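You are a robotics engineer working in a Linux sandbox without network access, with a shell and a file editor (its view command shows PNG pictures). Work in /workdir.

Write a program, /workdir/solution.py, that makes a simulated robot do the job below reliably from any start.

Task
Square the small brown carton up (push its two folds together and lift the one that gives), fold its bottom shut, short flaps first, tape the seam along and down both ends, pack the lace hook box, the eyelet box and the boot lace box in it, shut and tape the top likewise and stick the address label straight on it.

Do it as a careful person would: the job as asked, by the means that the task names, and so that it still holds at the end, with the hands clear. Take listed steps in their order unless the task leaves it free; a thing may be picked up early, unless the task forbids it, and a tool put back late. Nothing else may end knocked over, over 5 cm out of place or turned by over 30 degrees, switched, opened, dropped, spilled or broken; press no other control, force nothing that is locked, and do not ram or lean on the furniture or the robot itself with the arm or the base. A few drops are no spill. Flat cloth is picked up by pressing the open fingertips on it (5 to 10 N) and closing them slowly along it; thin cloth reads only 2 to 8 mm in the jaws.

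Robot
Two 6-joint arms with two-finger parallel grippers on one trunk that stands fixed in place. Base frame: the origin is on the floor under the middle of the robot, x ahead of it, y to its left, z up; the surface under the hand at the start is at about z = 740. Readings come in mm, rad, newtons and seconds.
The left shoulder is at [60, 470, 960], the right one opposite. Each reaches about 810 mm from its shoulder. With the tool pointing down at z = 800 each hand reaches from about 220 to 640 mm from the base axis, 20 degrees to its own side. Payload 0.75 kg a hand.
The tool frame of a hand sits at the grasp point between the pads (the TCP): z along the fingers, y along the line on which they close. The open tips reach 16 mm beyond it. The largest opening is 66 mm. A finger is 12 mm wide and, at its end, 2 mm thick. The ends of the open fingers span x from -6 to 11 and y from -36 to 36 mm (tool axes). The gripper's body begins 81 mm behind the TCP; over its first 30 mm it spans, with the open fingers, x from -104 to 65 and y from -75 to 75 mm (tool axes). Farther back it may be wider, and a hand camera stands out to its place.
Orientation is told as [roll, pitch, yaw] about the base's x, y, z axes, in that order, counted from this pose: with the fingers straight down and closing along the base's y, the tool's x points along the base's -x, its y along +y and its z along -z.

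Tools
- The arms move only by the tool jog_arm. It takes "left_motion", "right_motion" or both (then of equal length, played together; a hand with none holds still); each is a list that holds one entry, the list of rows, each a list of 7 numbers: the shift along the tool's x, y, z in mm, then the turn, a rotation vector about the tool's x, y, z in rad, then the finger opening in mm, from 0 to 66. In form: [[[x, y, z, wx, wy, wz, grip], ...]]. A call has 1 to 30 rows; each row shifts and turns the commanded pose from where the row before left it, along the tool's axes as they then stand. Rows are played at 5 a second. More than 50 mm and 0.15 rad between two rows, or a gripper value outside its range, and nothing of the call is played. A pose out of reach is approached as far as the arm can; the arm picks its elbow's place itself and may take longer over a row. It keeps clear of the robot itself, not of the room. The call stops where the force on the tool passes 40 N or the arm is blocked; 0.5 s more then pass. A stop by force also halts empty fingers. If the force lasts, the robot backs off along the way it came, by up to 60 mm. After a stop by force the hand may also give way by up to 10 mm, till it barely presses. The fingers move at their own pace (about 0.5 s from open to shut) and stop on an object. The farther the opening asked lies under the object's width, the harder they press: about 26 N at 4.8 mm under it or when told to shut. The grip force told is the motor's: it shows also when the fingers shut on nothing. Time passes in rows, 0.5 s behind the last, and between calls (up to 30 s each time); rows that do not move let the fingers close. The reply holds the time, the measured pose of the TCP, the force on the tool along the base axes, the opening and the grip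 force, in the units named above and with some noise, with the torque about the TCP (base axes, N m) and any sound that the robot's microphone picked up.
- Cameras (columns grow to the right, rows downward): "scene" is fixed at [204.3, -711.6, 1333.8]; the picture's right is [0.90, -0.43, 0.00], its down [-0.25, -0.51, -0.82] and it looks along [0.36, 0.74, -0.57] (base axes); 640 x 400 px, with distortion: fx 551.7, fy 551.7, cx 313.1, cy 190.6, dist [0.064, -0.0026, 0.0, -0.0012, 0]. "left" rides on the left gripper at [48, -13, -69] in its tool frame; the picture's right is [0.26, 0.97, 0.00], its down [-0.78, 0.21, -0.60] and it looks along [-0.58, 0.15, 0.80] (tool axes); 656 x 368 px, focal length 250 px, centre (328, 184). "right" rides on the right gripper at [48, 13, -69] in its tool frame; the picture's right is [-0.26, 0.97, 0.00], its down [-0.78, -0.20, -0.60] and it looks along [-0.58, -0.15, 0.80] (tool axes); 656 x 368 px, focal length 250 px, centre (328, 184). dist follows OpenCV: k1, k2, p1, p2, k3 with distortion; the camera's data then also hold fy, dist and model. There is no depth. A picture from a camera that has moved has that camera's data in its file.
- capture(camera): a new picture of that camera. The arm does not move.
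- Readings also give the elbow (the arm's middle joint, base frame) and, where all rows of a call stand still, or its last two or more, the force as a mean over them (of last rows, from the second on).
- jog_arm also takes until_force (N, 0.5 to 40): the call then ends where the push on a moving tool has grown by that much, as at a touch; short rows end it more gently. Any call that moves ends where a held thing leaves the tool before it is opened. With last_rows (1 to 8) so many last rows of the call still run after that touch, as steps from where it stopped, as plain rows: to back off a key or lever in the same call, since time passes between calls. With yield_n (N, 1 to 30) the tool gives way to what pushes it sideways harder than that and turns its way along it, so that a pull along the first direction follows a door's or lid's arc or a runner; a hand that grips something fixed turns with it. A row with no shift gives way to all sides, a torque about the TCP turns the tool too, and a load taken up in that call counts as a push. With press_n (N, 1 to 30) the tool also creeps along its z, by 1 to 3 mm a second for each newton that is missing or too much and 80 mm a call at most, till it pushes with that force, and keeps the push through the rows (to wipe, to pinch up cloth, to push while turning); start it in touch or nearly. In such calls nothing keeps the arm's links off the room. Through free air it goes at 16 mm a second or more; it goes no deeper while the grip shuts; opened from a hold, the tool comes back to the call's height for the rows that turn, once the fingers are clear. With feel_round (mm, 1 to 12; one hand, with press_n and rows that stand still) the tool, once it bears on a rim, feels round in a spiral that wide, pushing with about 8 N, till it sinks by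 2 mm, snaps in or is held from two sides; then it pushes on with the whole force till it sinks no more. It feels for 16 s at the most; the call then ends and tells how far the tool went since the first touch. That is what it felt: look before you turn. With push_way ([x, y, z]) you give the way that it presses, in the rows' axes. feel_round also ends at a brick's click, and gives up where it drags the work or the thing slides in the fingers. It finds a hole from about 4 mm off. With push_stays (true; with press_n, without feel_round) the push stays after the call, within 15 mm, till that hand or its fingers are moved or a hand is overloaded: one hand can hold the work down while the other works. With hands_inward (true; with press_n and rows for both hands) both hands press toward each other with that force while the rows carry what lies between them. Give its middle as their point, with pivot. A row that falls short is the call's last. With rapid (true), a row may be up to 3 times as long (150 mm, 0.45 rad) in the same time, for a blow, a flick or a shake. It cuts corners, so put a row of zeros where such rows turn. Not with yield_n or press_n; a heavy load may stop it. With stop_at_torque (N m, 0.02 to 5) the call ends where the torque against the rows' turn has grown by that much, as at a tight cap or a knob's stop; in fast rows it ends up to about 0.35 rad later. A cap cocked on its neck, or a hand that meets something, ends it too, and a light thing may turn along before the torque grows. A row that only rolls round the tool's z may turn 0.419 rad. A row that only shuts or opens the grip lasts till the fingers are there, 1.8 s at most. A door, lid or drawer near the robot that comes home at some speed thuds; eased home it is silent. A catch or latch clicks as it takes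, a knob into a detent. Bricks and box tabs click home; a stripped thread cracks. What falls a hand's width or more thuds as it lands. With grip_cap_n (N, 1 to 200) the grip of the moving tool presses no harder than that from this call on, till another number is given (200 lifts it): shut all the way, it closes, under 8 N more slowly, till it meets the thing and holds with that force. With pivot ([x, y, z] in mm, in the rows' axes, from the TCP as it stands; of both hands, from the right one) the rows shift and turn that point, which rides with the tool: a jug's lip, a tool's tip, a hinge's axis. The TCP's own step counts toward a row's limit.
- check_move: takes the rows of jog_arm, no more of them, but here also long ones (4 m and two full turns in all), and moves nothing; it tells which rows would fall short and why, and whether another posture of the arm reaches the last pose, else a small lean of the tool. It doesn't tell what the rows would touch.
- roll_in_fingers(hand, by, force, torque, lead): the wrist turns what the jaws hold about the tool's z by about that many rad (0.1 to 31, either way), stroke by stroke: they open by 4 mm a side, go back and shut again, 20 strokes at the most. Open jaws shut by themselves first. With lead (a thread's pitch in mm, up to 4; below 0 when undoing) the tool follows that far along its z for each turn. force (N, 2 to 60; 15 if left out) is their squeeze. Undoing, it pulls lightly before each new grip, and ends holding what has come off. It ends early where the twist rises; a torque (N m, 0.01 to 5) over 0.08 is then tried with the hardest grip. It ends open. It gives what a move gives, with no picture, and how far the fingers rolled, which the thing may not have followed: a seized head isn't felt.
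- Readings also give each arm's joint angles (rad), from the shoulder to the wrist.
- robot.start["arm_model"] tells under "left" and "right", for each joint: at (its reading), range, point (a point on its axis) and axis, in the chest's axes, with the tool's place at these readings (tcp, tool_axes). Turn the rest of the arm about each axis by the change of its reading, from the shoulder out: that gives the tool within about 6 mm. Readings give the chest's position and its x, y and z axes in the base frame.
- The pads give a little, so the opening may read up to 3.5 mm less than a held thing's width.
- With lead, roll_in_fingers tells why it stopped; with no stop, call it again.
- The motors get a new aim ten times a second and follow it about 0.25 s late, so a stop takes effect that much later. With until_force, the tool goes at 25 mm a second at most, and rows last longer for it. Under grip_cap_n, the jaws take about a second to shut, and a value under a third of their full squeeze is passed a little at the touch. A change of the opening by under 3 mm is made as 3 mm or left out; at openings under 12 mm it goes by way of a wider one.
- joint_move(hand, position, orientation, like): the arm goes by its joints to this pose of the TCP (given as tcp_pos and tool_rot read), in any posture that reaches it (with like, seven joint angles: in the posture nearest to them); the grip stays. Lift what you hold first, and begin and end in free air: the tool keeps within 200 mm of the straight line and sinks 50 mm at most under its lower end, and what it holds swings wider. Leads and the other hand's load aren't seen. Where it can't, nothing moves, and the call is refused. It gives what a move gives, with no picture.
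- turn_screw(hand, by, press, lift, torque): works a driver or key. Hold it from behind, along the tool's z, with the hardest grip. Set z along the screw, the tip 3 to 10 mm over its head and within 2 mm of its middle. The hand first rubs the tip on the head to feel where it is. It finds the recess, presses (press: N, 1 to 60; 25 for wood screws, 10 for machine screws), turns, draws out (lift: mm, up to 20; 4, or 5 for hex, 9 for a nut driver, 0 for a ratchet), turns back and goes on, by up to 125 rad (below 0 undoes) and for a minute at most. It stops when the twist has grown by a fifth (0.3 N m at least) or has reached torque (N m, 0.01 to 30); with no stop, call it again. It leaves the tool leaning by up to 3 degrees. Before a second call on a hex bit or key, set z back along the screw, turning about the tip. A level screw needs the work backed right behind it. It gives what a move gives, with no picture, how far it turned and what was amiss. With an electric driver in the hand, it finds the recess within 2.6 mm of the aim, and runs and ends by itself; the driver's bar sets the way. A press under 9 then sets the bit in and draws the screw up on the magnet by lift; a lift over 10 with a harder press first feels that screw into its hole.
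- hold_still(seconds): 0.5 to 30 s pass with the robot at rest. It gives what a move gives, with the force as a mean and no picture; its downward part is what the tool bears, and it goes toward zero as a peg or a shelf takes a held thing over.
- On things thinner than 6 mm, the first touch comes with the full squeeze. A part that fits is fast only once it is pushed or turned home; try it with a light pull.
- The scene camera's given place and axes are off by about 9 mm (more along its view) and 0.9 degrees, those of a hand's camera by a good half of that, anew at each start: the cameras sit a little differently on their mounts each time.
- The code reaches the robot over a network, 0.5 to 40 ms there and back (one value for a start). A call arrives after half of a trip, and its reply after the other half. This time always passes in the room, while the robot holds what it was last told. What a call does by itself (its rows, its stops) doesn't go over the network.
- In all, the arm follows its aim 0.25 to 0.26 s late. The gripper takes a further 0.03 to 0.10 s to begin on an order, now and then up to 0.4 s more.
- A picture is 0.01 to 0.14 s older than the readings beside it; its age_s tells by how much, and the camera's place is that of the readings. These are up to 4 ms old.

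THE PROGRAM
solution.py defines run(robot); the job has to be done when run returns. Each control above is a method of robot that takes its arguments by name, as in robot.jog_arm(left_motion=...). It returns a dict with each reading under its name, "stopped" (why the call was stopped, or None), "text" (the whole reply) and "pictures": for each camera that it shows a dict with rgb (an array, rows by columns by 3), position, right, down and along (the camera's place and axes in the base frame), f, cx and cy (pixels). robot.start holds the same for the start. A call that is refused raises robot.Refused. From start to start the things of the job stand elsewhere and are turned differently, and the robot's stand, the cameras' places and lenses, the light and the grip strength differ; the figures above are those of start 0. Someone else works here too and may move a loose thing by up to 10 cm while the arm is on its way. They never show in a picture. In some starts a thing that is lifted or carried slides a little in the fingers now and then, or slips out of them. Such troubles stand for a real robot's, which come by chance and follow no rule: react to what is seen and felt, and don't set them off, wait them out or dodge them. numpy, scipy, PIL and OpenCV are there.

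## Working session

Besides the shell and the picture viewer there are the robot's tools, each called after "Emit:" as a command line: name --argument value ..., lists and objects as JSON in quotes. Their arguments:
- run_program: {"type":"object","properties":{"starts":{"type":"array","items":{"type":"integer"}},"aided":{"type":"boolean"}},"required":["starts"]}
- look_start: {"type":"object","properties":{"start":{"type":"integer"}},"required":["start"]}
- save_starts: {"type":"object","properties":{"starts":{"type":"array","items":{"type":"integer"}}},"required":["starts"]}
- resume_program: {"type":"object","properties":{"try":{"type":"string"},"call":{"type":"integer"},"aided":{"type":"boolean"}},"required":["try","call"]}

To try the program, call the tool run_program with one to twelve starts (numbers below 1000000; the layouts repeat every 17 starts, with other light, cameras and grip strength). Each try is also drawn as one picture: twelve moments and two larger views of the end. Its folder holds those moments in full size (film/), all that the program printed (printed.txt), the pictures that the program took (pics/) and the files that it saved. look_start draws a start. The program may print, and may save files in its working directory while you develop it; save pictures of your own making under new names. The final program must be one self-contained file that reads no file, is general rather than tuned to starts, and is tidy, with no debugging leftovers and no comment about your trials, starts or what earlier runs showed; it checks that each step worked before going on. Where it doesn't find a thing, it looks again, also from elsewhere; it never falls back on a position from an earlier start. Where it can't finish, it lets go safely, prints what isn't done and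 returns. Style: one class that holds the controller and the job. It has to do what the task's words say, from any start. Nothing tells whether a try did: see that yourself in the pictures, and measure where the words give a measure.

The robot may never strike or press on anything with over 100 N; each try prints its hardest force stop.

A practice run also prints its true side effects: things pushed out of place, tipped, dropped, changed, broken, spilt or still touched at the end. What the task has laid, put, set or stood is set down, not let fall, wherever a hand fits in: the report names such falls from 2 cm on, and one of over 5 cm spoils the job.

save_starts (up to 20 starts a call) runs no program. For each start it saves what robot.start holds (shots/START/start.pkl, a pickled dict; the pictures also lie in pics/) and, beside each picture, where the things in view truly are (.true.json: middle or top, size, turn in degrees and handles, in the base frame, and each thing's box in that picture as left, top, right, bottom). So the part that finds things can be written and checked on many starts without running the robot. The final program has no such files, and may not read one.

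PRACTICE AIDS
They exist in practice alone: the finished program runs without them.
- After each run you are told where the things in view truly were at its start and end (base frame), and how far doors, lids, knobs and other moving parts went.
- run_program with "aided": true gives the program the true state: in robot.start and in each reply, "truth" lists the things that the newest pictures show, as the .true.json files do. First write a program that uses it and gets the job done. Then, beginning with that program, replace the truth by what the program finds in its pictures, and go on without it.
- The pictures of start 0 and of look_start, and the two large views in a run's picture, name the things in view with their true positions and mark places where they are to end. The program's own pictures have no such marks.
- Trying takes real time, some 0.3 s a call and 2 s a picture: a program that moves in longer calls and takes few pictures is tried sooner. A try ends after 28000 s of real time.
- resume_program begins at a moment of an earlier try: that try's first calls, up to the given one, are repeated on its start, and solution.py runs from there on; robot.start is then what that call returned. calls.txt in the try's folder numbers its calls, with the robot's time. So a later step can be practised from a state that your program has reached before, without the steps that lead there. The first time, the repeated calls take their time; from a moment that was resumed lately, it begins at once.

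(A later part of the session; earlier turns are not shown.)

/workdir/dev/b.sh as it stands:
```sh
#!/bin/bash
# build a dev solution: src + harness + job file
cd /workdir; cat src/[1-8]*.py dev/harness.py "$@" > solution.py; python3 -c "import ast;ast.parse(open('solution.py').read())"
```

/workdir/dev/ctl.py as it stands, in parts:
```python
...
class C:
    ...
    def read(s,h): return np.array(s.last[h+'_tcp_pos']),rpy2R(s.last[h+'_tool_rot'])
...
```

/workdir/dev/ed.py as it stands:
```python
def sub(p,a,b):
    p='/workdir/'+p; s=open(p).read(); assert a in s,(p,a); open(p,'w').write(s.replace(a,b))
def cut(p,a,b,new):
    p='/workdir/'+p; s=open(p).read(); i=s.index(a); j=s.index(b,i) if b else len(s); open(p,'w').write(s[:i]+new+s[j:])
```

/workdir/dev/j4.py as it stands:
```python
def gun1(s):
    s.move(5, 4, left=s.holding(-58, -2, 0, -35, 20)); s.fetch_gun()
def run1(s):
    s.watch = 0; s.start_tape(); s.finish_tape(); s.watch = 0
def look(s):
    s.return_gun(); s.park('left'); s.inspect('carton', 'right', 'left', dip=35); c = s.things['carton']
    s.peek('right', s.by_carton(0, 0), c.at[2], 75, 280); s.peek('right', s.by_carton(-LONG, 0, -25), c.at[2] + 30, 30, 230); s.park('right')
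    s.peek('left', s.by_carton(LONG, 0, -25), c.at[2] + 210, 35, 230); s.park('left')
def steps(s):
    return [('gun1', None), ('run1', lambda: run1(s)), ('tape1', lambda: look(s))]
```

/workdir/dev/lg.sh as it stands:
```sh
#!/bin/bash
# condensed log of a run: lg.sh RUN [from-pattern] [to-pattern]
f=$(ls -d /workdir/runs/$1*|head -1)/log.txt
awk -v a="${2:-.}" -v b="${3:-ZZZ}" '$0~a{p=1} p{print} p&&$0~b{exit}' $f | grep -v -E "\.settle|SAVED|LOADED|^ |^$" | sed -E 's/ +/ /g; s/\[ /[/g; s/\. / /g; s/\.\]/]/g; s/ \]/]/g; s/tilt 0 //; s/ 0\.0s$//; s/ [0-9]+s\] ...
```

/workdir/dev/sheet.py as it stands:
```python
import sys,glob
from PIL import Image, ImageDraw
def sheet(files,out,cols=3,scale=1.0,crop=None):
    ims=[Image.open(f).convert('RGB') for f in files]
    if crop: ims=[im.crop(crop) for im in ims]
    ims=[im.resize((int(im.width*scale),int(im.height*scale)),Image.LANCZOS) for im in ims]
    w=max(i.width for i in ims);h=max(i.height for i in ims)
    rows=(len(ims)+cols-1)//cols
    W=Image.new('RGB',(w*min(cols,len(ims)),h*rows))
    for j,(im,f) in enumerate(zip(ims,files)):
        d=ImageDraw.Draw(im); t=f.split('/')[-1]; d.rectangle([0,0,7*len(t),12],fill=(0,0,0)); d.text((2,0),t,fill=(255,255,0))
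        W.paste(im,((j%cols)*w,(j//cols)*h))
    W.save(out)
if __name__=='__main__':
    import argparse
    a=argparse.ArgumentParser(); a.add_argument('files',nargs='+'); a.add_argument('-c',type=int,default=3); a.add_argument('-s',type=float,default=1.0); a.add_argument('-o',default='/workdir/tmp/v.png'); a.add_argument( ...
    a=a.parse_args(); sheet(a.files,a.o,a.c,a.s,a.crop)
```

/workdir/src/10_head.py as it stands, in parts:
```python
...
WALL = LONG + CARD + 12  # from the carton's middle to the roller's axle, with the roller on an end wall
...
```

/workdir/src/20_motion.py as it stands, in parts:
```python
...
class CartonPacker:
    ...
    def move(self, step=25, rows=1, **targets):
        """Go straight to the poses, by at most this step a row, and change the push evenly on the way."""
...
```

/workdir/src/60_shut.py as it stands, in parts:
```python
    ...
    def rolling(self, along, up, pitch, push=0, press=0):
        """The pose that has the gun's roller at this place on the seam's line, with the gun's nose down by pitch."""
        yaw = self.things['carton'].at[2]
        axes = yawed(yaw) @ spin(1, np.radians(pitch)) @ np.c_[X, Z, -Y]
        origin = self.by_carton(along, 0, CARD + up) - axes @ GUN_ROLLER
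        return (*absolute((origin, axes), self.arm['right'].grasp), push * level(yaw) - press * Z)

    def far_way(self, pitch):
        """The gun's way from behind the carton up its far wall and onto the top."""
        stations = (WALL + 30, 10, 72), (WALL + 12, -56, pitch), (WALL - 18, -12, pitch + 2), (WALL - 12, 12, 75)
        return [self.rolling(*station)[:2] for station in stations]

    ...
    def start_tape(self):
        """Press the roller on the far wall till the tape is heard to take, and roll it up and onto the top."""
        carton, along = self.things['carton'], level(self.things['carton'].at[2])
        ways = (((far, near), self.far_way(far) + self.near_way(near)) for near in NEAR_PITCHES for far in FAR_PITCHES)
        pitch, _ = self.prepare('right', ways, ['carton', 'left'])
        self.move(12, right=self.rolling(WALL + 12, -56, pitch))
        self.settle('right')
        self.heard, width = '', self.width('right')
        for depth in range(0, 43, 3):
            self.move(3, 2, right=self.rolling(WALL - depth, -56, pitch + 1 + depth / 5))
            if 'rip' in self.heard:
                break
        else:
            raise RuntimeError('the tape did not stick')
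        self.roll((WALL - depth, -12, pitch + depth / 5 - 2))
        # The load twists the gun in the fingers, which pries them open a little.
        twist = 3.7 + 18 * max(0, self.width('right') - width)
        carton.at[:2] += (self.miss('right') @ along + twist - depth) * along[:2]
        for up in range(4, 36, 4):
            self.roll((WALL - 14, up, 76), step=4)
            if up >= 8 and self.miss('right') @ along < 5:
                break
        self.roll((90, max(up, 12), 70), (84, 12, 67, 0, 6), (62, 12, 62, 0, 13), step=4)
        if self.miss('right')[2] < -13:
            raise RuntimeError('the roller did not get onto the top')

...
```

```bash
cd /workdir && cat src/50_square.py src/70_pack.py; cat dev/harness.py
```

```text
    # ----------------------------------------------------------------------------------- squaring and standing up

    def by_lying(self, along, up):
        """A point by the lying carton: from the middle of its lower wall toward its right fold, and over the table."""
        at = self.things['carton'].at
        return np.r_[at[:2], TABLE + up] + along * level(at[2])

    def lower_finger(self, along, up, axes, out):
        """The pose that has the end of the lower finger, this far off the tool's axis, at a point by the carton."""
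        return tip_at(self.by_lying(along, up), axes, FINGERTIP - Y * out * np.sign(axes[2, 1]))

    def stop_way(self, heading, dip, roll):
        """How the shut left fingers come to stand on the table, with their upper edge against the left fold."""
        axes = pointing(self.things['carton'].at[2] + heading, dip, roll)
        return [self.lower_finger(along, up, axes, 2.5) for along, up in ((-140, 95), (-114, 12), (-104, 0))]

    def hook(self, roll, angle, out=0, dx=0, dz=0):
        """The pose of the right fingertip at the right fold, or this far out from it, with the carton thus open."""
        along, up, _ = blend(X, Y, angle) * (2 * SHORT + 1 + out)
        axes = pointing(self.things['carton'].at[2] + 180, 65, roll)
        return self.lower_finger(LONG + along + dx, CARD + up + dz, axes, 20)

    def hook_way(self, roll):
        first = self.things['carton'].at[3]
        return [self.hook(roll, first, 15, 0, 85), self.hook(roll, first, 11)] + [
            self.hook(roll, angle) for angle in np.linspace(first, 133, 6)]

    def squaring_room(self, enough):
        """The least room that hands and carton would have in squaring it and standing it up, where it lies."""
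        at, ignore = self.things['carton'].at, ('carton', 'table', *SIDE)
        room = self.leeway('carton', lying_carton(np.r_[at[:3], 133]), False)
        for hand, way, choices, opening in (('right', self.hook_way, ROLLS, 40), ('left', self.stop_way, STOPS, 0),
                                            ('right', self.raising_way, RAISINGS, 52)):
            if room >= enough:
                options = ((choice, way(*choice)) for choice in choices)
                room = min(room, self.choose(hand, options, ignore, opening, enough).room)
        return room

    def roomy_place(self):
        """The nearest place for the flat carton that leaves good room to work, or else as much as there is."""
        carton = self.things['carton']
        here = carton.at
        places = [np.array([*place, here[3]], float)
                  for place in product(range(340, 480, 15), range(-240, -50, 15), range(-111, -68, 7))]
        places.sort(key=lambda at: np.linalg.norm((at - here) * [1, 1, 3, 0]))
        try:
            for enough in (16, 10, 5, 0):
                for carton.at in places:
                    if self.leeway('carton', lying_carton(carton.at)) > enough and self.squaring_room(enough) >= enough:
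                        return carton.at
        finally:
            carton.at = here
        raise RuntimeError('there is no room to square the carton')

    def slide_flat(self):
        """Press on the flat carton with both hands and slide it to where there is room to work on it."""
        carton, goal = self.things['carton'], self.roomy_place()

        def way(hand, heading, dip):
            pose = tip_at(np.array([SHORT + 100 * SIDE[hand], 0, 3 * CARD]), pointing(heading, dip))
            start, end = (absolute((np.r_[at[:2], TABLE], yawed(at[2])), pose) for at in (carton.at, goal))
            return [shifted(start, 80 * Z), start, end, shifted(end, 40 * Z)]

        ways = {}
        for hand, headings in (('left', (30, 0, 60, 90)), ('right', (120, 90, 150))):
            choices = list(product(headings, (65, 80, 50, 40)))
            ways[hand] = self.reach_for(hand, 'carton', partial(way, hand), choices, 30, ['table'])
        self.move(**{hand: shifted(ways[hand][1], 8 * Z) for hand in SIDE})
        self.move(4, 3, **{hand: (*ways[hand][1], -8 * Z) for hand in SIDE})
        self.move(8, **{hand: (*end, 4 * unit(end[0] - start[0]) - 8 * Z) for hand, (_, start, end, _) in ways.items()})
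        self.move(4, 3, **{hand: ways[hand][2] for hand in SIDE})
        carton.at = goal
        self.move(8, **{hand: ways[hand][3] for hand in SIDE})
        self.park('left')
        self.inspect('carton', 'right')

    def break_open(self, roll, height):
        """Push the flat carton's folds together and lift the right one, which gives only if met at its crease."""
        carton, along = self.things['carton'], level(self.things['carton'].at[2])
        stop = self.aim('left')
        self.move(4, 2, right=(*self.hook(roll, 0, 10, 0, -CARD), -8 * Z))
        table = self.miss('right')[2]
        self.move(3, right=self.hook(roll, 0, 8, 0, table + height - CARD))
        self.settle('right', within=0.5)
        for angle, force in ((0, 6), (0, 22), (17, 22), (35, 10)):
            rise = 0 if angle else height - CARD
            self.move(5, 4, left=(*stop, force * along - 6 * Z),
                      right=(*self.hook(roll, angle, 0, 0, table + rise), -force * along))
            spare = (self.miss('right') - self.miss('left')) @ along
            if (angle, force) == (0, 6):
                carton.at[:2] += np.clip(spare + 1, -8, 8) * along[:2]
            elif spare < -10:
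                self.move(5, right=self.hook(roll, angle, 0, 0, 25), left=shifted(stop, 15 * Z))
                return False
        if spare > 7:
            self.move(5, right=(*self.hook(roll, 2, 0, 0, table), -10 * along), left=(*stop, 10 * along))
            self.move(5, right=self.hook(roll, 2, 10, 0, table), left=shifted(stop, -5 * along))
        return spare <= 7

    def square_up(self):
        """Open the flat carton, and lean it over the other way till its creases let it stand square."""
        carton, heights = self.things['carton'], [9.5, 10.5, 8.5, 9.5, 11.5, 7.5, 9.5]
        carton.spread = (12, 12, 5, 20)
        while carton.at[3] < 84:
            if not heights:
                raise RuntimeError('the carton does not open square')
            for enough in (8, 4, 0):
                if carton.at[3] < 8 and self.squaring_room(enough) < enough:
                    self.slide_flat()
            self.reach_for('left', 'carton', self.stop_way, STOPS, 0, ['table'])
            roll, = self.prepare('right', ((choice, self.hook_way(*choice)) for choice in ROLLS), ('carton', 'table'), 40)
            if self.refresh('carton', [self.snap('right'), self.snap('left')], 'right') < 15:
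                self.open_carton(roll, heights.pop(0))
            self.inspect('carton', 'right')

    def open_carton(self, roll, height):
        carton = self.things['carton']
        axes, angle = self.aim('left')[1], carton.at[3]
        self.move(left=self.lower_finger(-114, 12, axes, 2.5), right=self.hook(roll, angle, 11, 0, 8))
        self.settle(*SIDE)
        self.move(4, left=(*self.lower_finger(-112, 0, axes, 2.5), -5 * Z))
        self.move(4, left=self.lower_finger(-104, self.miss('left')[2] - 1, axes, 2.5))
        if angle > 8 or self.break_open(roll, height):
            self.move(5, left=self.aim('left'), right=self.hook(roll, angle if angle > 8 else 35, 0, -8))
            self.play(right=[self.hook(roll, a, 0, -7) for a in np.linspace(max(angle, 35), 82, 13)])
            self.move(3, right=self.hook(roll, 82, 0, -6, -6))
            carton.at[3] = 90
            self.nudge('left', 15 * unit(Z - axes[:, 2]))
            self.withdraw('left', 190)
            self.play(right=[self.hook(roll, a, 0, -9, -6) for a in np.linspace(82, 130, 13)])
            self.wait(30)
            self.play(right=[self.hook(roll, a, 0, -9, np.interp(a, (70, 100, 130), (12, 0, -6)))
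                             for a in range(125, 69, -5)])
            self.nudge('right', 40 * Z)
        else:
            self.withdraw('left')
        self.withdraw('right', 70)
        self.park('left')

    @staticmethod
    def pinch(crease, yaw, pitch, heading=0, aside=0, back=38):
        """The pose of the fingers on a long flap; it rises by this pitch from its crease, toward the carton's right."""
        axes = yawed(yaw - 90) @ spin(1, np.radians(pitch))
        return tip_at(crease + axes @ [-back, aside, 0], axes @ pointing(heading, 0, -90), 3 * X)

    @staticmethod
    def right_crease(spot, rim):
        return np.r_[spot[:2], rim] + (SHORT + CARD / 2) * level(spot[2] - 90)

    def free_spot(self, spot, shape, *ways):
        """The place near this one at which the standing carton has room, and each (hand, opening, way to it) too."""
        best, found = -np.inf, None
        for shift in SHIFTS:
            at, cost = np.r_[np.add(spot[:2], shift), spot[2], 90, np.zeros(4)], np.hypot(*shift) / 12
            if 10 - cost > best:
                room = min(10, self.leeway('carton', shape(at)) - 5)
                for hand, opening, way in ways:
                    if room - cost > best:
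                        room = min(room, self.choose(hand, [(None, way(at))], ('carton', *SIDE), opening).room)
                if room > -3 and room - cost > best:
                    best, found = room - cost, at
        if found is None:
            raise RuntimeError('there is no free place for the carton')
        return found

    def raising_way(self, heading, dip, early, spot=FOLDING_SPOT):
        """How the right hand takes the lying carton by its upper bottom flap and stands it on its top flaps."""
        yaw = self.things['carton'].at[2] + 180
        crease = self.by_lying(0, 2 * SHORT + 1.5 * CARD) + HIGH * level(yaw + 90)
        end = self.right_crease(spot, TABLE + FLAP + 2 * HIGH)
        rise = 40 * level(yaw - 90) * (1 - early) + early * (end - crease) * [1, 1, 0] + 90 * Z
        swing = [self.pinch(crease + rise * [t, t, np.sin(min(1, 1.6 * t) * np.pi / 2)], yaw, dip + (90 - dip) * t, heading)
                 for t in np.linspace(0, 1, 12)]
        before = shifted(swing[0], 62 * level(yaw + 90) - 3 * Z)
        rest = self.pinch(end, spot[2], 90, heading)
        return [shifted(before, 30 * Z), before, *swing, shifted(rest, 50 * Z), rest]

    def carry_by_flap(self, way):
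        """Shut the fingers on a flap at the way's first pose, carry the carton along it and let go."""
        self.move(12, right=way[0])
        self.settle('right')
        if not 1 < self.fingers('right', 0) < 7:
            raise RuntimeError('the fingers missed the flap')
        self.play(right=[pose for a, b in zip(way, way[1:-1]) for pose in between(a, b, 15, 4.5)])
        self.set_down('right', way[-1], 28)
        self.fingers('right', 36)

    def stand_up(self):
        """Stand the squared carton on its top flaps."""
        carton, spot = self.things['carton'], self.free_spot(FOLDING_SPOT, upturned_carton)
        way = self.reach_for('right', 'carton', self.raising_way, [(*choice, spot) for choice in RAISINGS], 52)
        self.move(right=way[1])
        self.carry_by_flap(way[2:])
        spot[3] = carton.at[3]
        self.stands(upturned_carton, spot, TABLE + FLAP + 2 * HIGH)
        self.nudge('right', -80 * self.aim('right')[1][:, 2])
        self.inspect('carton', 'right', 'left')

    def stands(self, shape, at, rim):
        """Note that the carton now stands with open flaps, whose long creases are at this height."""
        self.add('carton', shape, at, ('card',), ('amber',), (12, 12, 6, 5, 15, 15, 15, 15), range(-30, 150, 10)).rim = rim

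    def shift_carton(self, spot):
        """Lift the empty carton by a long flap and stand it on the free place nearest to the spot."""
        carton = self.things['carton']
        spot = self.free_spot(spot, carton.shape)

        def way(heading):
            pitch = 90 - carton.at[4]
            start = self.pinch(self.right_crease(carton.at, carton.rim), carton.at[2], pitch, heading)
            end = self.pinch(self.right_crease(spot, carton.rim), spot[2], pitch, heading)
            return [shifted(start, -85 * start[1][:, 2]), start, shifted(start, 28 * Z), shifted(end, 28 * Z), end]

        self.carry_by_flap(self.reach_for('right', 'carton', way, [(0,), (15,), (-15,)], 36)[1:])
        carton.at[:3] = spot[:3]
        self.nudge('right', -80 * self.aim('right')[1][:, 2])
        self.inspect('carton', 'right', 'left')

    # -------------------------------------------------------------------------------------------------- packing

    def grasp_of(self, name, heading, dip, beyond, depth):
        """The tool's pose in a box's own axes, for a grasp across its width and this far beyond its middle."""
        return level(heading) * beyond + Z * (GOODS[name][1][2] - depth), pointing(heading, dip)

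    def picking_way(self, name, *grasp):
        pose = absolute(self.place_of(name), self.grasp_of(name, *grasp))
        return [shifted(pose, 85 * Z), shifted(pose, 25 * Z), pose]

    def pick(self, hand, name, grasps):
        """Lift one of the goods with the best of these grasps."""
        _, over, grasp = self.reach_for(hand, name, partial(self.picking_way, name), grasps, 66)
        self.move(**{hand: over})
        self.settle(hand)
        self.move(8, **{hand: grasp})
        self.settle(hand)
        if not -6 < self.fingers(hand, 0) - GOODS[name][1][1] < 3:
            raise RuntimeError(f'the fingers missed the {name}')
        self.take_up(hand, name, relative(self.place_of(name), grasp))
        self.nudge(hand, 70 * Z, 15)

    def packing_grasps(self, name):
        return [(heading, *STOWAGE[name].grasp, -4) for heading in (0, 180)]

    def within_reach(self, name, enough):
        options = ((None, self.picking_way(name, *grasp)) for grasp in self.packing_grasps(name))
        return self.choose('right', options, (name, *SIDE), 66, enough).room >= enough

    def pass_on(self, name):
        """With the left hand, put one of the goods down where the right hand can take it."""
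        thing, grasps = self.things[name], [(heading, dip, 0, 2) for dip in (70, 55) for heading in (0, 180)]
        here, spots = thing.at, product(range(260, 540, 20), range(-60, 120, 20), (0, -30, 30))
        for x, y, yaw in sorted(spots, key=lambda spot: abs(spot[1] + 20) + abs(spot[2]) / 2 + abs(spot[0] - 300) / 8):
            thing.at = np.array([x, y, yaw, TABLE], float)
            if self.leeway(name, thing.shape(thing.at)) > 22 and self.within_reach(name, 12):
                fit = [grasp for grasp in grasps
                       if self.choose('left', [(None, self.picking_way(name, *grasp))], (name, *SIDE), 66).room > 10]
                if fit:
                    break
        else:
            thing.at = here
            raise RuntimeError(f'there is no place to pass the {name} on')
        there, thing.at = self.place_of(name), here
        self.pick('left', name, fit)
        rest = absolute(there, self.arm['left'].grasp)
        self.prepare('left', [(None, [shifted(rest, 70 * Z), shifted(rest, 20 * Z)])])
< truncated lines 267-287 >
...ross * side * (share + 1) / 2)[:2], z + height / 2]
            return absolute((middle - axes[:, 2] * height / 2, axes), grasp)

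        def way(side):
            floor = carton.rim - stow.depth
            return [pose(side, 0.3, carton.rim + FLAP + 25), pose(side, 0.3, carton.rim + 25),
                    pose(side, 1, max(floor + 14, carton.rim - 35), stow.lean), pose(side, 1, floor + 3, stow.lean)]

        over, mouth, inside, rest = way(self.prepare('right', ((side, way(side)) for side in (1, -1)), ['carton', 'table']))
        self.settle('right')
        self.move(15, right=mouth)
        self.move(10, right=inside)
        self.settle('right')
        self.move(5, right=rest)
        thing = self.put_down('right')
        thing.at = np.r_[self.by_carton(stow.along, stow.across)[:2], carton.at[2] + 90, carton.rim - stow.depth]
        self.fingers('right', width + 10)
        for station in (inside, mouth, over):
            self.move(12, right=station)
        if not self.recognise(name, [self.peek('right', self.by_carton(0, 0, -60), carton.at[2], 85, 300)], thing.at):
            raise RuntimeError(f'the {name} is not in the carton')
        del self.things[name]

    # ------------------------------------------------------------------------------------------------ labelling

    @staticmethod
    def label_grasp(heading, dip, roll):
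        """The tool's pose in the label's axes: aslant on the end that overhangs the feeder, jaws above each other."""
        return tip_at(np.array([11 - LABEL[0] / 2, -22 * np.sign(heading), 0]), pointing(heading, dip, roll))

    def label_way(self, *grasp):
        place, pose = self.place_of('label'), self.label_grasp(*grasp)
        back = -40 * level(grasp[0])
        return [absolute(place, shifted(pose, off)) for off in (back + 60 * Z, back, 0, [-15, 0, 15], [-50, 0, 60])]

    def on_top(self, end, pose, along=0, up=0):
        """A pose that is told in the axes of a label in the middle of the carton's top, pointing to this end."""
        axes = yawed(self.things['carton'].at[2] + end)
        return absolute((self.by_carton(0, 0, CARD + up) + axes @ [along, -6, 0], axes), pose)

    def dabbing(self, end, along, across, up, heading, dip):
        return self.on_top(end, tip_at(np.array([along, across, up]), pointing(heading, dip), FINGERTIP + 5 * X))

    def stick_label(self):
        """Draw the label off its feeder, lay it on the top, and have the other hand press it before letting go."""
        plans = []
        for hand, end in (('left', 180), ('right', 0)):
            for grasp in LABEL_GRASPS:
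                laying = [self.on_top(end, self.label_grasp(*grasp), *at) for at in ((16, 110), (0, 9))]
                room = min(self.choose(hand, [(None, self.label_way(*grasp))], ('label', *SIDE), 30).room,
                           self.choose(hand, [(None, laying)], ('carton', *SIDE), 10).room)
                plans.append((min(room, 12), -len(plans), hand, end, grasp))
        _, _, hand, end, grasp = max(plans)
        helper, held = other(hand), self.label_grasp(*grasp)
        _, before, at, loose, clear = self.reach_for(hand, 'label', self.label_way, [grasp], 30)
        self.move(**{hand: before})
        self.settle(hand)
        self.move(8, **{hand: at})
        self.settle(hand)
        self.fingers(hand, 0)
        self.move(5, **{hand: loose})
        self.move(8, **{hand: clear})
        self.nudge(hand, 90 * Z, 15)
        hanging = (dots([brick((-50, -38, -80), (57, 38, 0))]) - held[0]) @ held[1]
        self.arm[hand].spheres = np.c_[hanging, np.full(len(hanging), 3)]
        self.prepare(hand, [(None, [self.on_top(end, held, 16, 115)])])
        self.arm[hand].spheres = np.zeros((0, 4))
        self.settle(hand)
        for along, up in ((16, 75), (16, 60), (8, 40), (2, 20), (0, 9)):
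            self.move(5, **{hand: self.on_top(end, held, along, up)})
        options = (((-90, dip), [self.dabbing(end, *at, -90, dip) for at in ((12, 16, 60), (12, 16, 0))])
                   for dip in ((60, 50) if helper == 'right' else (40, 35)))
        stance = self.prepare(helper, options, ['carton'], 56)
        self.dab(helper, end, 12, 16, stance)
        self.fingers(hand, 10)
        self.nudge(hand, -42 * unit(self.aim(hand)[1][:, 2] * [1, 1, 0]), 3)
        self.withdraw(hand)
        self.park(hand)
        for along, across in product((-20, 0, 20), (-16, 6, 28)):
            self.move(6, **{helper: self.dabbing(end, along, across, 14, *stance)})
            self.dab(helper, end, along, across, stance)
        self.nudge(helper, 15 * Z, 5)
        self.withdraw(helper)

    def dab(self, hand, end, along, across, stance):
        self.move(8, **{hand: self.dabbing(end, along, across, 3, *stance)})
        self.move(4, 3, **{hand: (*self.dabbing(end, along, across, 0, *stance), -14 * Z)})


# ======================================================================== dev harness
import sys, pickle, time, traceback, marshal, types, glob, os, json
np.set_printoptions(precision=1, suppress=True, linewidth=220)
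class Spy:
    def __init__(y, robot, s): y.r = robot; y.s = s
    def __getattr__(y, k): return getattr(y.r, k)
    def capture(y, camera):
        y.got = r = y.r.capture(camera=camera); y.s.n += 1; y.s.take(r); return r
class Dev(CartonPacker):
    def __init__(s, robot):
        s.n = 0; s.T = {}; s.shots = []; s.trace = []; s.out = open('log.txt', 'w', buffering=1); s.t0 = time.time()
        super().__init__(Spy(robot, s)); s.take(robot.start)
    def log(s, *a): print(f"[{s.n} {s.reply['time']:.0f}s]", *a, file=s.out)
    def take(s, r):
        s.fresh = {t['name'].replace('small brown carton ', ''): t for t in r.get('truth', [])}; s.T.update(s.fresh)
    def call(s, control, **k):
        s.n += 1
        r = super().call(control, **k); s.take(r)
        ex = [x for x in r['text'].split('\n') if not x.startswith(('left_', 'right_', 'chest', 'time', 'right joints', 'left joints', 'stops so far', 'Stops so far'))]
        if ex and control != 'capture': s.log('  !!', control, [x[:200] for x in ex], np.array(r['left_force']), np.array(r['right_force']))
        return r
    def snap(s, camera):
        v = super().snap(camera); r = s.reply; v.index = len(s.shots)
        s.shots.append(dict(n=s.n, cam=camera, reply={k: x for k, x in r.items() if k not in ('pictures', 'truth')}, T=dict(s.T), fresh=list(s.fresh),
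            nominal=s.nominal, pic={k: x for k, x in s.robot.got['pictures'][camera].items() if k != 'rgb'}, mount=dict(s.mount), off={h: s.arm[h].offset for h in SIDE},
            things={k: t.at.copy() for k, t in s.things.items()}, stage=getattr(s, 'stage', '')))
        return v
    def name_of(s, thing): return next((k for k, t in s.things.items() if t is thing), str(thing.colours))
    def measure(s, views, thing, guess):
        at, sup = super().measure(views, thing, guess)
        s.log('  measure', s.name_of(thing), [v.index for v in views], 'from', np.array(guess), 'to', at, f'sup {sup:.2f} sh {s.share(views, thing.colours, thing.shape(at)):.2f}', s.true_of(thing)); return at, sup
    def true_of(s, thing):
        k = {'card': 'small brown carton', 'blue': 'lace hook box', 'yellow': 'eyelet box', 'green': 'boot lace box', 'white': 'address label', 'red': 'red tape gun'}[thing.colours[0]]
        if s.name_of(thing) == 'board': k = 'goods board'
        t = s.T.get(k)
        if not t: return ''
        if k == 'small brown carton' and 'left wall' in s.T:
            W = s.T['left wall']['now']; fl = {k.replace(' flap', '').replace(' bottom', 'B').replace(' top', 'T'): round(v['now']) for k, v in s.T.items() if 'flap' in k and abs(v['now']) > 2}
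            c = np.array(t['centre'], float)
            if c[2] > 770:
                sg = 1 if c[2] > 830 else -1; u = level(t['yaw']); v = np.cross(Z, u) * sg; c = c + v * 1.75 + blend(u, v, W) * 70
            return f"TRUE {c} {t['yaw']} tilt {t['tilt']} W {W} {fl}"
        return f"TRUE {t['centre']} {t['yaw']} tilt {t['tilt']}"
    def align(s, views, colours, shape, guess, *a):
        at, sup = super().align(views, colours, shape, guess, *a)
        if len(guess) < 3: s.log('  align', [v.index for v in views], at, f'sup {sup:.2f}', s.T.get('red tape gun', {}).get('centre'))
        return at, sup
    def calibrate(s, views):
        sup = super().calibrate(views); s.log('calibrate', f'{sup:.2f}', s.things['carton'].at, s.true_of(s.things['carton']), {h: np.degrees(a.offset) for h, a in s.arm.items()}, s.mount); return sup
    def choose(s, hand, options, *a, **k):
        t = time.time(); seen = []; b = super().choose(hand, ((seen.append(o) or o) for o in options), *a, **k)
        if sys._getframe(1).f_code.co_name == 'prepare' and b.room < 5: s.log('  WHY', [why(s, hand, p, *a[:2]) for c, p in seen[:8]])
        if sys._getframe(1).f_code.co_name == 'prepare' and (b.room < 5 or getattr(b, 'choice', 0) is not None): s.log('  choose', hand, getattr(b, 'choice', None), f'room {b.room:.0f}', np.degrees(getattr(b, 'start', 0)).round(), f'{time.time() - t:.1f}s')
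        return b
    def follow(s, paths, pushes=None):
        try:
            super().follow(paths, pushes)
            if getattr(s, 'watch', 0) and s.arm['right'].held and s.arm['right'].push.any(): s.snap('scene')
        finally:
            for h in paths:
                a = s.arm[h]; s.trace.append(dict(h=h, n=s.n, who=sys._getframe(1).f_code.co_name, cmd=inverse(h, [a.command], np.sign(a.goal[4]))[0], q=s.read_joints(h), sense=a.sense, push=a.push, held=bool(a.loads), F=s.reply[h + '_force'], adrift=a.adrift, rows=len(paths[h]), last=np.diff(np.array(paths[h])[-3:], axis=0)))
            f = sys._getframe(1)
            while f.f_code.co_name in ('play', 'move', 'nudge', 'follow', 'roll', 'fold_both', 'dab', 'bear_on_wall'): f = f.f_back
            if f.f_code.co_name not in ('sweep', 'withdraw'):
                out = ''
                for h in SIDE:
                    a = s.arm[h]
                    if h in paths or a.push.any():
                        p, R = s.pose(h); out += f" {h[0].upper()} tip{(p + R @ a.tip).round(1)} m{s.miss(h)} F{np.array(s.reply[h + '_force']).round()}" + (f" w{s.width(h)} g{s.reply[h + '_grasp_force']}" if abs(s.width(h) - a.grip) > 0.5 else '')
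                if s.arm['right'].held and s.arm['right'].held[0] == 'tape gun' and 'red tape gun' in s.fresh and type(s) is Dev and 'carton' in s.things: out += s.roller()
                c = s.things.get('carton'); tr = s.true_of(c) if c else ''
                s.log(f'   .{f.f_code.co_name}:{f.f_lineno}', out.replace('[ ', '[').replace('  ', ' ').replace('. ', ' ').replace('.]', ']'), tr if tr != getattr(s, 'tr', '') else ''); s.tr = tr
    def wait(s, seconds):
        r = super().wait(seconds)
        if seconds > 1: s.log('   .wait', r['left_width'], r['right_width'], r['right_grasp_force'], s.true_of(s.things['carton']))
        return r
    def roller(s):
        g = s.T['red tape gun']; c = np.array(g['centre'], float); d = np.array(g['handles'][0]) - c; G0 = s.pose('right')[1] @ s.arm['right'].grasp[1].T
        def f(w):
            G = turn(w) @ G0; y = np.radians(g['yaw'])
            return np.r_[(G @ [-93.4, -17.5, 0] - d) / .5, (np.degrees(np.arccos(np.clip(G[2, 2], -1, 1))) - g['tilt']) / .3, (G[1, 0] * np.cos(y) - G[0, 0] * np.sin(y)) / (.005 * np.hypot(G[0, 0], G[1, 0]) + 1e-3)]
        w = least_squares(f, np.zeros(3)).x; G = turn(w) @ G0; t = s.T['small brown carton']; u = level(t['yaw']); v = np.cross(Z, u) * (1 if t['centre'][2] > 830 else -1)
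        m = np.array(t['centre'], float) + v * 1.75 + blend(u, v, s.T['left wall']['now']) * 70 + Z * 53.5; far = u * np.sign(u @ level(s.things['carton'].at[2])); B = np.c_[far, np.cross(Z, far), Z]
        return f" ROLLER{(c + G @ GUN_ROLLER - m) @ B} turned{w @ G0} axle{np.degrees(G[:, 2] @ B)[[0, 2]]}"
    def err(s, h, tag=''):
        s.log('  ', tag, h, 'at', s.pose(h)[0], 'miss', s.miss(h), 'F', np.array(s.reply[h + '_force']), 'w', s.width(h))
    def save(s, name):
        import copy
        d = {k: v for k, v in s.__dict__.items() if k not in ('robot', 'reply', 'trace', 'shots', 'out', 't0')}
        d['things'] = {k: (t.colours, t.at, {a: b for a, b in vars(t).items() if a not in ('colours', 'at', 'shape', 'bulk')}, pack_fn(t.shape), pack_fn(t.bulk)) for k, t in s.things.items()}
        d['arm'] = {h: Record(**{**vars(a), 'held': a.held and (a.held[0], Record(**{**vars(a.held[1]), 'shape': pack_fn(a.held[1].shape), 'bulk': pack_fn(a.held[1].bulk)}))}) for h, a in s.arm.items()}
        pickle.dump(d, open(name + '.pkl', 'wb')); s.log('SAVED', name, 'call', s.n)
    def load(s, path):
        d = pickle.load(open(path, 'rb')); T = dict(s.T)
        d['things'] = {k: Record(colours=c, at=at, shape=unpack_fn(a), bulk=unpack_fn(b), **rest) for k, (c, at, rest, a, b) in d['things'].items()}
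        for a in d['arm'].values():
            if a.held: a.held[1].shape, a.held[1].bulk = unpack_fn(a.held[1].shape), unpack_fn(a.held[1].bulk)
        s.__dict__.update(d); s.T.update(T)
    def dump(s): pickle.dump(s.shots, open('shots.pkl', 'wb')); pickle.dump(s.trace, open('trace.pkl', 'wb'))
def pack_fn(f):
    if f is None: return None
    return f.__closure__[0].cell_contents if f.__closure__ else f.__name__
def unpack_fn(x): return None if x is None else globals()[x] if isinstance(x, str) else resting(x)
def run(robot):
    s = Dev(robot)
    try: job(s)
    except Exception: s.log('EXC', traceback.format_exc()[-1500:]); print('EXC', traceback.format_exc()[-120:])
    finally: s.log('END real', round(time.time() - s.t0)); s.dump()
def why(s,hand,poses,ignore=(),opening=None):
    way=poses[:1]+[p for a,b in zip(poses,poses[1:]) for p in between(a,b)]; ob=s.obstacles(ignore); out=[]
    names=['table','base','mast','leaflet','wall']['table' in ignore:]+[n for n,t in s.things.items() if n not in ignore for _ in (t.bulk or t.shape)(t.at)]
    for bend in (1,-1):
        q=inverse(hand,way,bend)
        if not np.isfinite(q).all(): return 'far@%d/%d'%(np.isnan(q).any(1).argmax(),len(q))
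        P,r=s.spheres(hand,q,s.arm[hand].grip if opening is None else opening); T={}
        for k,n in enumerate(names):
            g=gaps(P[:,2:],[b[k:k+1] for b in ob.boxes])-r[2:]; T[f'{n}#{k}/s{g.min(0).argmin()+2}']=g.min(1)
        for h,(p,pr) in ob.arms.items():
            if h!=hand: T['arm']=(np.linalg.norm(P[:,:,None]-p[:,None],axis=3)-r[:,None]-pr).min((1,2))
        d=np.linalg.norm(P[:,10:,None]-P[:,None,:7],axis=3)-r[10:,None]-r[:7]; T[f'self/s{d.min((0,2)).argmin()+10}']=d.min((1,2))
        m=np.minimum(q-JOINT_LOW,JOINT_HIGH-q); T[f'joint{m.min(0).argmin()}']=300*m.min(1)-8; st=np.linalg.norm(P[:,9]-shoulder(hand),axis=1); T['near']=st-125; T['far']=2*(602-st); T['straight']=200*np.abs(q[:,4])-25
        k=min(T,key=lambda k:T[k].min()); out.append((T[k].min(),f'{k}@{T[k].argmin()}/{len(q)}'))
    return max(out)[1]
```

```bash
cd /workdir && python3 - <<'EOF'
exec(open('/workdir/dev/ed.py').read())
p='/workdir/src/60_shut.py'
sub(p,"(WALL + 12, -56, pitch), (WALL - 18, -12, pitch + 2)","(WALL + 12, -47, pitch), (WALL - 18, -12, pitch + 2)")
sub(p,"self.move(12, right=self.rolling(WALL + 12, -56, pitch))","self.move(12, right=self.rolling(WALL + 12, -47, pitch))")
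sub(p,"self.rolling(WALL - depth, -56, pitch + 1 + depth / 5)","self.rolling(WALL - depth, depth / 4 - 48, pitch + 1 + depth / 5)")
EOF
echo none > tmp/stop; dev/b.sh dev/j3.py dev/j4.py; sed -n 44,72p src/70_pack.py
```

```text
            raise RuntimeError(f'there is no place to pass the {name} on')
        there, thing.at = self.place_of(name), here
        self.pick('left', name, fit)
        rest = absolute(there, self.arm['left'].grasp)
        self.prepare('left', [(None, [shifted(rest, 70 * Z), shifted(rest, 20 * Z)])])
        self.move(left=shifted(rest, 10 * Z))
        self.settle('left')
        self.move(4, left=shifted(rest, -Z))
        self.put_down('left').at = np.array([x, y, yaw, TABLE], float)
        self.fingers('left', 66)
        self.nudge('left', 90 * Z)
        self.park('left')

    def pack(self, name):
        """Set one of the goods in the carton; it leans outward on the way, so that the hand clears the flaps."""
        carton, stow, (_, width, height) = self.things['carton'], STOWAGE[name], GOODS[name][1]
        self.inspect('carton', 'right', dip=65)
        if not self.within_reach(name, 6):
            self.pass_on(name)
        self.pick('right', name, self.packing_grasps(name))
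        grasp = self.arm['right'].grasp
        ahead = bearing(grasp[1][:, 2])

        def pose(side, share, z, lean=0):
            axes = turn(lean * level(carton.at[2] + 90)) @ yawed(carton.at[2] + 90 * side - ahead)
            middle = np.r_[self.by_carton(stow.along * share, stow.across * side * (share + 1) / 2)[:2], z + height / 2]
            return absolute((middle - axes[:, 2] * height / 2, axes), grasp)

        def way(side):Traceback (most recent call last):
  File "<stdin>", line 3, in <module>
  File "<string>", line 2, in sub
FileNotFoundError: [Errno 2] No such file or directory: '/workdir//workdir/src/60_shut.py'
```

Emit:
resume_program --try "079_start5" --call 302 --aided true

```text
start 5: the program ran to its end; ended at 748 s after 67 calls; force stops 0; side effects: none; picture: runs/082_start5/film.png
truly, at the start (base frame, mm): small brown carton middle [405.0, -157.0, 742.0], turned -93.0 degrees; lace hook box middle [316.0, 203.0, 766.0], turned -86.0 degrees; small brown carton inside top [361.0, -155.0, 813.0], turned -93.0 degrees; eyelet box middle [321.0, 117.0, 765.0], turned -86.0 degrees; boot lace box middle [327.0, 33.0, 764.0], turned -86.0 degrees; address label middle [461.0, 171.0, 815.0], turned -101.0 degrees; small brown carton back wall middle [398.0, -297.0, 751.0], turned to 178.0 degrees (shut 90.0, open 0.0); small brown carton left wall middle [407.0, -127.0, 748.0], turned to 2.0 degrees (shut 90.0, open 0.0); small brown carton left bottom flap middle [325.0, -122.0, 748.0], turned to 0.0 degrees (shut 90.0, open 0.0); small brown carton front bottom flap middle [319.0, -152.0, 742.0], turned to 0.0 degrees (shut 90.0, open 0.0); small brown carton back bottom flap middle [312.0, -292.0, 751.0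], turned to 0.0 degrees (shut 90.0, open 0.0); small brown carton right wall middle [396.0, -327.0, 744.0], turned to 2.0 degrees (shut 90.0, open 0.0); small brown carton right bottom flap middle [314.0, -322.0, 744.0], turned to -0.0 degrees (shut 90.0, open 0.0); small brown carton left top flap middle [489.0, -131.0, 748.0], turned to 0.0 degrees (shut 90.0, open 0.0); small brown carton front top flap middle [492.0, -162.0, 742.0], turned to 0.0 degrees (shut 90.0, open 0.0); small brown carton back top flap middle [484.0, -301.0, 751.0], turned to 0.0 degrees (shut 90.0, open 0.0)
truly, at the end (base frame, mm): small brown carton middle [336.0, -123.0, 861.0], turned -146.0 degrees; lace hook box middle [316.0, 203.0, 766.0], turned -86.0 degrees; small brown carton inside top [376.0, -182.0, 906.0], turned -146.0 degrees; eyelet box middle [321.0, 117.0, 765.0], turned -86.0 degrees; boot lace box middle [327.0, 33.0, 764.0], turned -86.0 degrees; address label middle [461.0, 171.0, 815.0], turned -101.0 degrees; small brown carton back bottom flap middle [391.0, -216.0, 912.0], turned to 90.3 degrees (shut 90.0, open 0.0); small brown carton right bottom flap middle [320.0, -222.0, 907.0], turned to 92.1 degrees (shut 90.0, open 0.0); small brown carton back wall middle [411.0, -245.0, 861.0], turned to 92.5 degrees (shut 90.0, open 0.0); small brown carton right wall middle [289.0, -241.0, 861.0], turned to 87.5 degrees (shut 90.0, open 0.0); edge fence middle [493.0, 552.0, 769.0], turned -180.0 degrees; red tape gun middle [476.0, -554.0, 769.0], turned -13.0 degrees; small brown carton front bottom flap middle [356.0, -153.0, 912.0], turned to 90.4 degrees (shut 90.0, open 0.0); small brown carton left bottom flap middle [428.0, -146.0, 907.0], turned to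 92.4 degrees (shut 90.0, open 0.0); striker plate middle [493.0, 614.0, 765.0], turned -180.0 degrees; small brown carton back top flap middle [411.0, -245.0, 775.0], turned to 0.8 degrees (shut 90.0, open 0.0)
truly, parts that move: small brown carton back wall turns from 90 (shut) to 0 (open) degrees: 178 at the start, 92.5 to 178 on the way, 92.5 at the end; small brown carton left wall turns from 90 (shut) to 0 (open) degrees: 2 at the start, 2 to 87.5 on the way, 87.5 at the end; small brown carton left bottom flap turns from 90 (shut) to 0 (open) degrees: 0 at the start, 0 to 92.4 on the way, 92.4 at the end; small brown carton front bottom flap turns from 90 (shut) to 0 (open) degrees: 0 at the start, 0 to 90.4 on the way, 90.4 at the end; small brown carton back bottom flap turns from 90 (shut) to 0 (open) degrees: 0 at the start, 0 to 90.4 on the way, 90.3 at the end; small brown carton right wall turns from 90 (shut) to 0 (open) degrees: 2 at the start, 2 to 87.5 on the way, 87.5 at the end; small brown carton right bottom flap turns from 90 (shut) to 0 (open) degrees: -0 at the start, -0 to 92.1 on the way, 92.1 at the end; small brown carton left top flap turns from 90 (shut) to 0 (open) degrees: 0 at the start, 0 to 0 on the way, -0 at the end
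```

```bash
cd /workdir && cat dev/ed.py; cat dev/rl.sh; dev/rl.sh 082 | head -70; ls runs/082_start5/pics | tail -8
```

```text
def sub(p,a,b):
    p='/workdir/'+p; s=open(p).read(); assert a in s,(p,a); open(p,'w').write(s.replace(a,b))
def cut(p,a,b,new):
    p='/workdir/'+p; s=open(p).read(); i=s.index(a); j=s.index(b,i) if b else len(s); open(p,'w').write(s[:i]+new+s[j:])
#!/bin/bash
# roller-only log
W=400 /workdir/dev/lg.sh "$@" | sed -E 's/L tip\[[^]]*\] m(\[[^]]*\]) F\[[^]]*\]/L\1/; s/R tip\[[^]]*\]/R/; s/ g[0-9.]+//; s/ tilt 90//; s/\{.*//; s/jog_arm //; s/\] \[[-0-9. ]*\] \[[-0-9. ]*\]$/]/' | cut -c1-200
[302] ===== run1
[302] choose right (80, 42) room 19 [31 28 42 30 93 89]
[304] .start_tape:1367 L[0.1 3.2 2.1] R m[-1.9 -0.9 -1] F[-19 -12 -15] w21.7 ROLLER[123.6 2.1 -55.3] turned[-1.8 0.5 -0.4] axle[3.1 -0.1] 
[306] .start_tape:1371 L[0.1 3.2 2.1] R m[1.5 2.3 -1.8] F[23 14 4] w21.7 ROLLER[115.8 2.7 -57] turned[-1.1 0.5 -0.4] axle[1.6 -0.3] 
[307] .start_tape:1371 L[0.1 3.2 2.1] R m[2.9 2.8 0.8] F[-14 -8 -14] w21.7 ROLLER[115.9 2 -54.2] turned[-2.2 0.6 -0] axle[3.1 -0.1] 
[308] .start_tape:1371 L[0.2 3.2 2.1] R m[5.3 3.5 2.9] F[-18 -10 -14] w21.7 ROLLER[116.4 1.7 -52.3] turned[-1.9 0.5 0.2] axle[3.2 0] 
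[309] .start_tape:1371 L[0.1 3.2 2.1] R m[6.3 4.3 3.1] F[-17 -9 -14] w21.7 ROLLER[116.1 2.9 -52.3] turned[0.6 0.4 0.7] axle[0.7 -0.3] 
[310] .start_tape:1371 L[0.1 3.2 2.1] R m[7.8 4.9 2.6] F[-11 -6 -10] w21.7 ROLLER[115 1.4 -52.3] turned[-1.9 0.4 0.8] axle[3.2 0] 
[311] !! [heard: rip]
[311] .start_tape:1371 L[0.1 3.2 2.1] R m[9.3 5.5 3.1] F[-16 -11 -15] w21.8 ROLLER[117 1.7 -52.5] turned[-0.6 0.4 1.7] axle[2.1 -0.1] 
[312] !! [heard: rip]
[312] .start_tape:1376 L[0.1 3.1 2.3] R m[6.2 6.6 1.7] F[12 8 -4] w21.8 ROLLER[117.3 6.7 -10.6] turned[1 0.6 2] axle[0.9 -0.9] TRUE [369.5 -185.8 862] -147.0 W 87.5 
[313] .start_tape:1381 L[0.1 3.1 2.2] R m[3.3 1.4 1.1] F[18 12 8] w21.8 ROLLER[109.6 3.3 6.6] turned[1.5 0.5 1.5] axle[-0.8 -0.9] TRUE [369.5 -184.8 861] -147.0 W 87.5 
[314] .start_tape:1381 L[0.1 3.1 2.2] R m[1.7 1.6 0.1] F[-10 -5 -14] w21.7 ROLLER[108.1 3.4 9.6] turned[1.3 0.6 1.4] axle[-0.6 -1] 
[315] .start_tape:1384 L[0.1 3.2 2.2] R m[0.2 1.2 -0.8] F[16 9 4] w21.7 ROLLER[93.7 3.1 12.3] turned[1.1 0.4 0.9] axle[-0.4 -1] 
[316] .start_tape:1384 L[-0 3.1 2.2] R m[-0.1 -1.5 -2.6] F[14 9 7] w21.7 ROLLER[85.2 0.1 10.6] turned[-0.6 0.5 0.7] axle[1.5 -0.1] 
[317] !! [heard: snap, rip]
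[317] .start_tape:1384 L[-16.1 -2.3 2] R m[1.5 0.3 -3.6] F[15 10 8] w21.8 ROLLER[69.4 0.9 11.5] turned[0.4 0.3 1.8] axle[-0.6 -1] 
[318] !! [heard: rip]
[318] .finish_tape:1391 L[-11.9 -1.2 -5.6] R m[1.8 -1.6 -4.3] F[11 6 8] w21.9 ROLLER[68 0.6 10.5] turned[0.5 0.5 1.8] axle[-0.6 -1] TRUE [370.5 -184.8 861] -147.0 W 87.5 
[319] !! [heard: rip]
[319] .finish_tape:1391 L[-2 -0.8 -1.6] R m[1.6 -2.3 -4.5] F[7 5 7] w21.9 ROLLER[69.6 0.6 10.7] turned[0.6 0.6 2.4] axle[-0.4 -0.9] 
[320] .finish_tape:1391 L[-1.8 -0.8 3.5] R m[1.5 -2.2 -4.3] F[8 4 6] w21.9 ROLLER[68.4 -0.2 10.6] turned[1.1 0.5 2.1] axle[-0.9 -1] 
[321] .finish_tape:1391 L[-0.9 -0.4 1.2] R m[1.3 -2.3 -4.4] F[7 5 6] w21.9 ROLLER[66.6 0.3 10.5] turned[0.8 0.5 1.8] axle[-0.6 -1] 
[322] .finish_tape:1392 L[2.1 1 2.4] R m[1.3 -2.9 -4.6] F[6 5 3] w21.9 ROLLER[67.6 0.3 10.6] turned[0.8 0.6 2.2] axle[-0.6 -1] 
[323] !! [heard: rip, rip, rip]
[323] .finish_tape:1395 L[1.8 0.9 2.1] R m[-1.7 -3.7 -6.4] F[6 4 9] w21.9 ROLLER[-15.8 -2.1 10.7] turned[-0.3 0.1 2.5] axle[0.5 0.1] TRUE [369.5 -184.8 861] -147.0 W 87.5 
[324] !! [heard: rip, rip]
[324] .finish_tape:1395 L[1.5 0.9 2.2] R m[-3 -5.3 -8.7] F[3 4 8] w21.9 ROLLER[-83.5 -4.4 9.7] turned[-0.1 -0 2.5] axle[0.1 0] 
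[325] .finish_tape:1396 L[1.4 0.8 2.1] R m[-0 -0.9 -3.1] F[6 5 2] w21.7 ROLLER[-97.5 -2.4 10.4] turned[0.9 -0.1 1] axle[-0.6 -0.9] 
[326] .finish_tape:1396 L[1.2 0.7 2] R m[2.3 1.6 3.2] F[5 4 1] w21.7 ROLLER[-112.3 -3.2 12.8] turned[0.3 -0.3 0.5] axle[0.1 0] 
[327] .finish_tape:1396 L[1.2 0.6 2.1] R m[1.8 -0.1 4] F[6 4 2] w21.7 ROLLER[-115.9 -3.3 -1.2] turned[0.2 -0.2 0.3] axle[0.1 0] 
[328] .finish_tape:1397 L[1.1 0.6 2] R m[7.6 8.7 19.3] F[-16 -5 8] w22.2 ROLLER[-113.3 -2.8 1.6] turned[0.5 -1.4 -2.5] axle[0 1] TRUE [370.5 -184.8 861] -147.0 W 87.5 
[329] !! [heard: rip]
[329] .finish_tape:1397 L[1 0.5 2.1] R m[12.4 5.9 15.8] F[3 0 2] w22.3 ROLLER[-115.4 -4.9 -41.9] turned[-0.1 -1.1 -3.5] axle[-0.6 1.9] TRUE [373.6 -184.1 861] -146.0 W 87.5 
[330] .finish_tape:1402 L[0.9 0.5 2.1] R m[3.6 0.2 2.2] F[-7 2 -11] w22.3 ROLLER[-149.8 -2.3 -57.7] turned[-0.6 -0.7 -4.1] axle[-0.7 1] 
[331] .finish_tape:1402 L[0.8 0.5 2.1] R m[1.8 1.3 0.7] F[-6 2 -12] w22.3 ROLLER[-150.3 -0.2 36.3] turned[-0.7 -0.4 -3.9] axle[0.5 1] 
[332] .finish_tape:1403 L[1.2 1.7 -1.9] ROLLER[-150.3 -0.2 36.3] turned[-1 -0.4 -3.6] axle[0.5 1] 
[334] ===== tape1
[335] !! [heard: snap]
[338] .set_down:456 R m[0 -4.2 1.9] F[-4 -1 6] w22.3 ROLLER[-63.2 -502.2 -119.8] turned[-0.9 0.6 -4.5] axle[1 57.3] 
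[342] .set_down:459 R m[-0.4 -5 2.9] F[-2 -1 7] w22.3 ROLLER[-64.1 -501.7 -128.9] turned[0.5 0.9 -4.2] axle[0 57.3] 
[343] .set_down:459 R m[-0.4 -4.9 1.5] F[-3 -0 7] w22.3 ROLLER[-62.6 -500.5 -133.9] turned[0.6 0.8 -3.8] axle[0 57.3] 
[344] .set_down:459 R m[-0.7 -4.9 1.9] F[-2 -1 7] w22.3 ROLLER[-64 -501.6 -137.9] turned[0.6 0.9 -4.2] axle[0 57.3] 
[345] .set_down:459 R m[-1.6 -4.7 1.5] F[-3 -1 8] w22.3 ROLLER[-62.6 -500.5 -141.9] turned[0.6 0.8 -3.8] axle[0 57.3] 
[346] .set_down:459 R m[-0.8 -4.5 1.8] F[-2 -1 6] w22.3 ROLLER[-63.5 -500.8 -145.9] turned[0.7 0.8 -4.2] axle[0 57.3] 
[347] .set_down:459 R m[-0 -4.7 5] F[-3 0 8] w22.3 ROLLER[-61.8 -501 -145.8] turned[-0.9 0.9 -3.8] axle[1 57.3] 
[348] .fingers:467 R m[0.4 -1.7 0.8] F[-3 -0 4] 
[349] .return_gun:1417 R m[0 0.3 -0.3] F[3 1 -12] 
[350] .return_gun:1418 R m[-2 0.9 -2.5] F[7 1 -12] 
[360] measure carton [0, 1, 2] from [365.4 -181.4 33.8 86.6 107.2 111.3 104 90] to [370 -182.1 34 87.1 126.6 110.7 95.1 100.2] sup 0.87 sh 0.96 TRUE [373.6 -184.1 861] -146.0 W 87.5 
[369] END real 174
413_scene.json
413_scene.png
415_right.json
415_right.png
417_right.json
417_right.png
420_left.json
420_left.png
```

```bash
cd /workdir && python3 dev/sheet.py runs/082_start5/pics/415_right.png runs/082_start5/pics/417_right.png runs/082_start5/pics/420_left.png runs/082_start5/pics/413_scene.png -c 2 -s 1.3
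```

```text
(no output)
```

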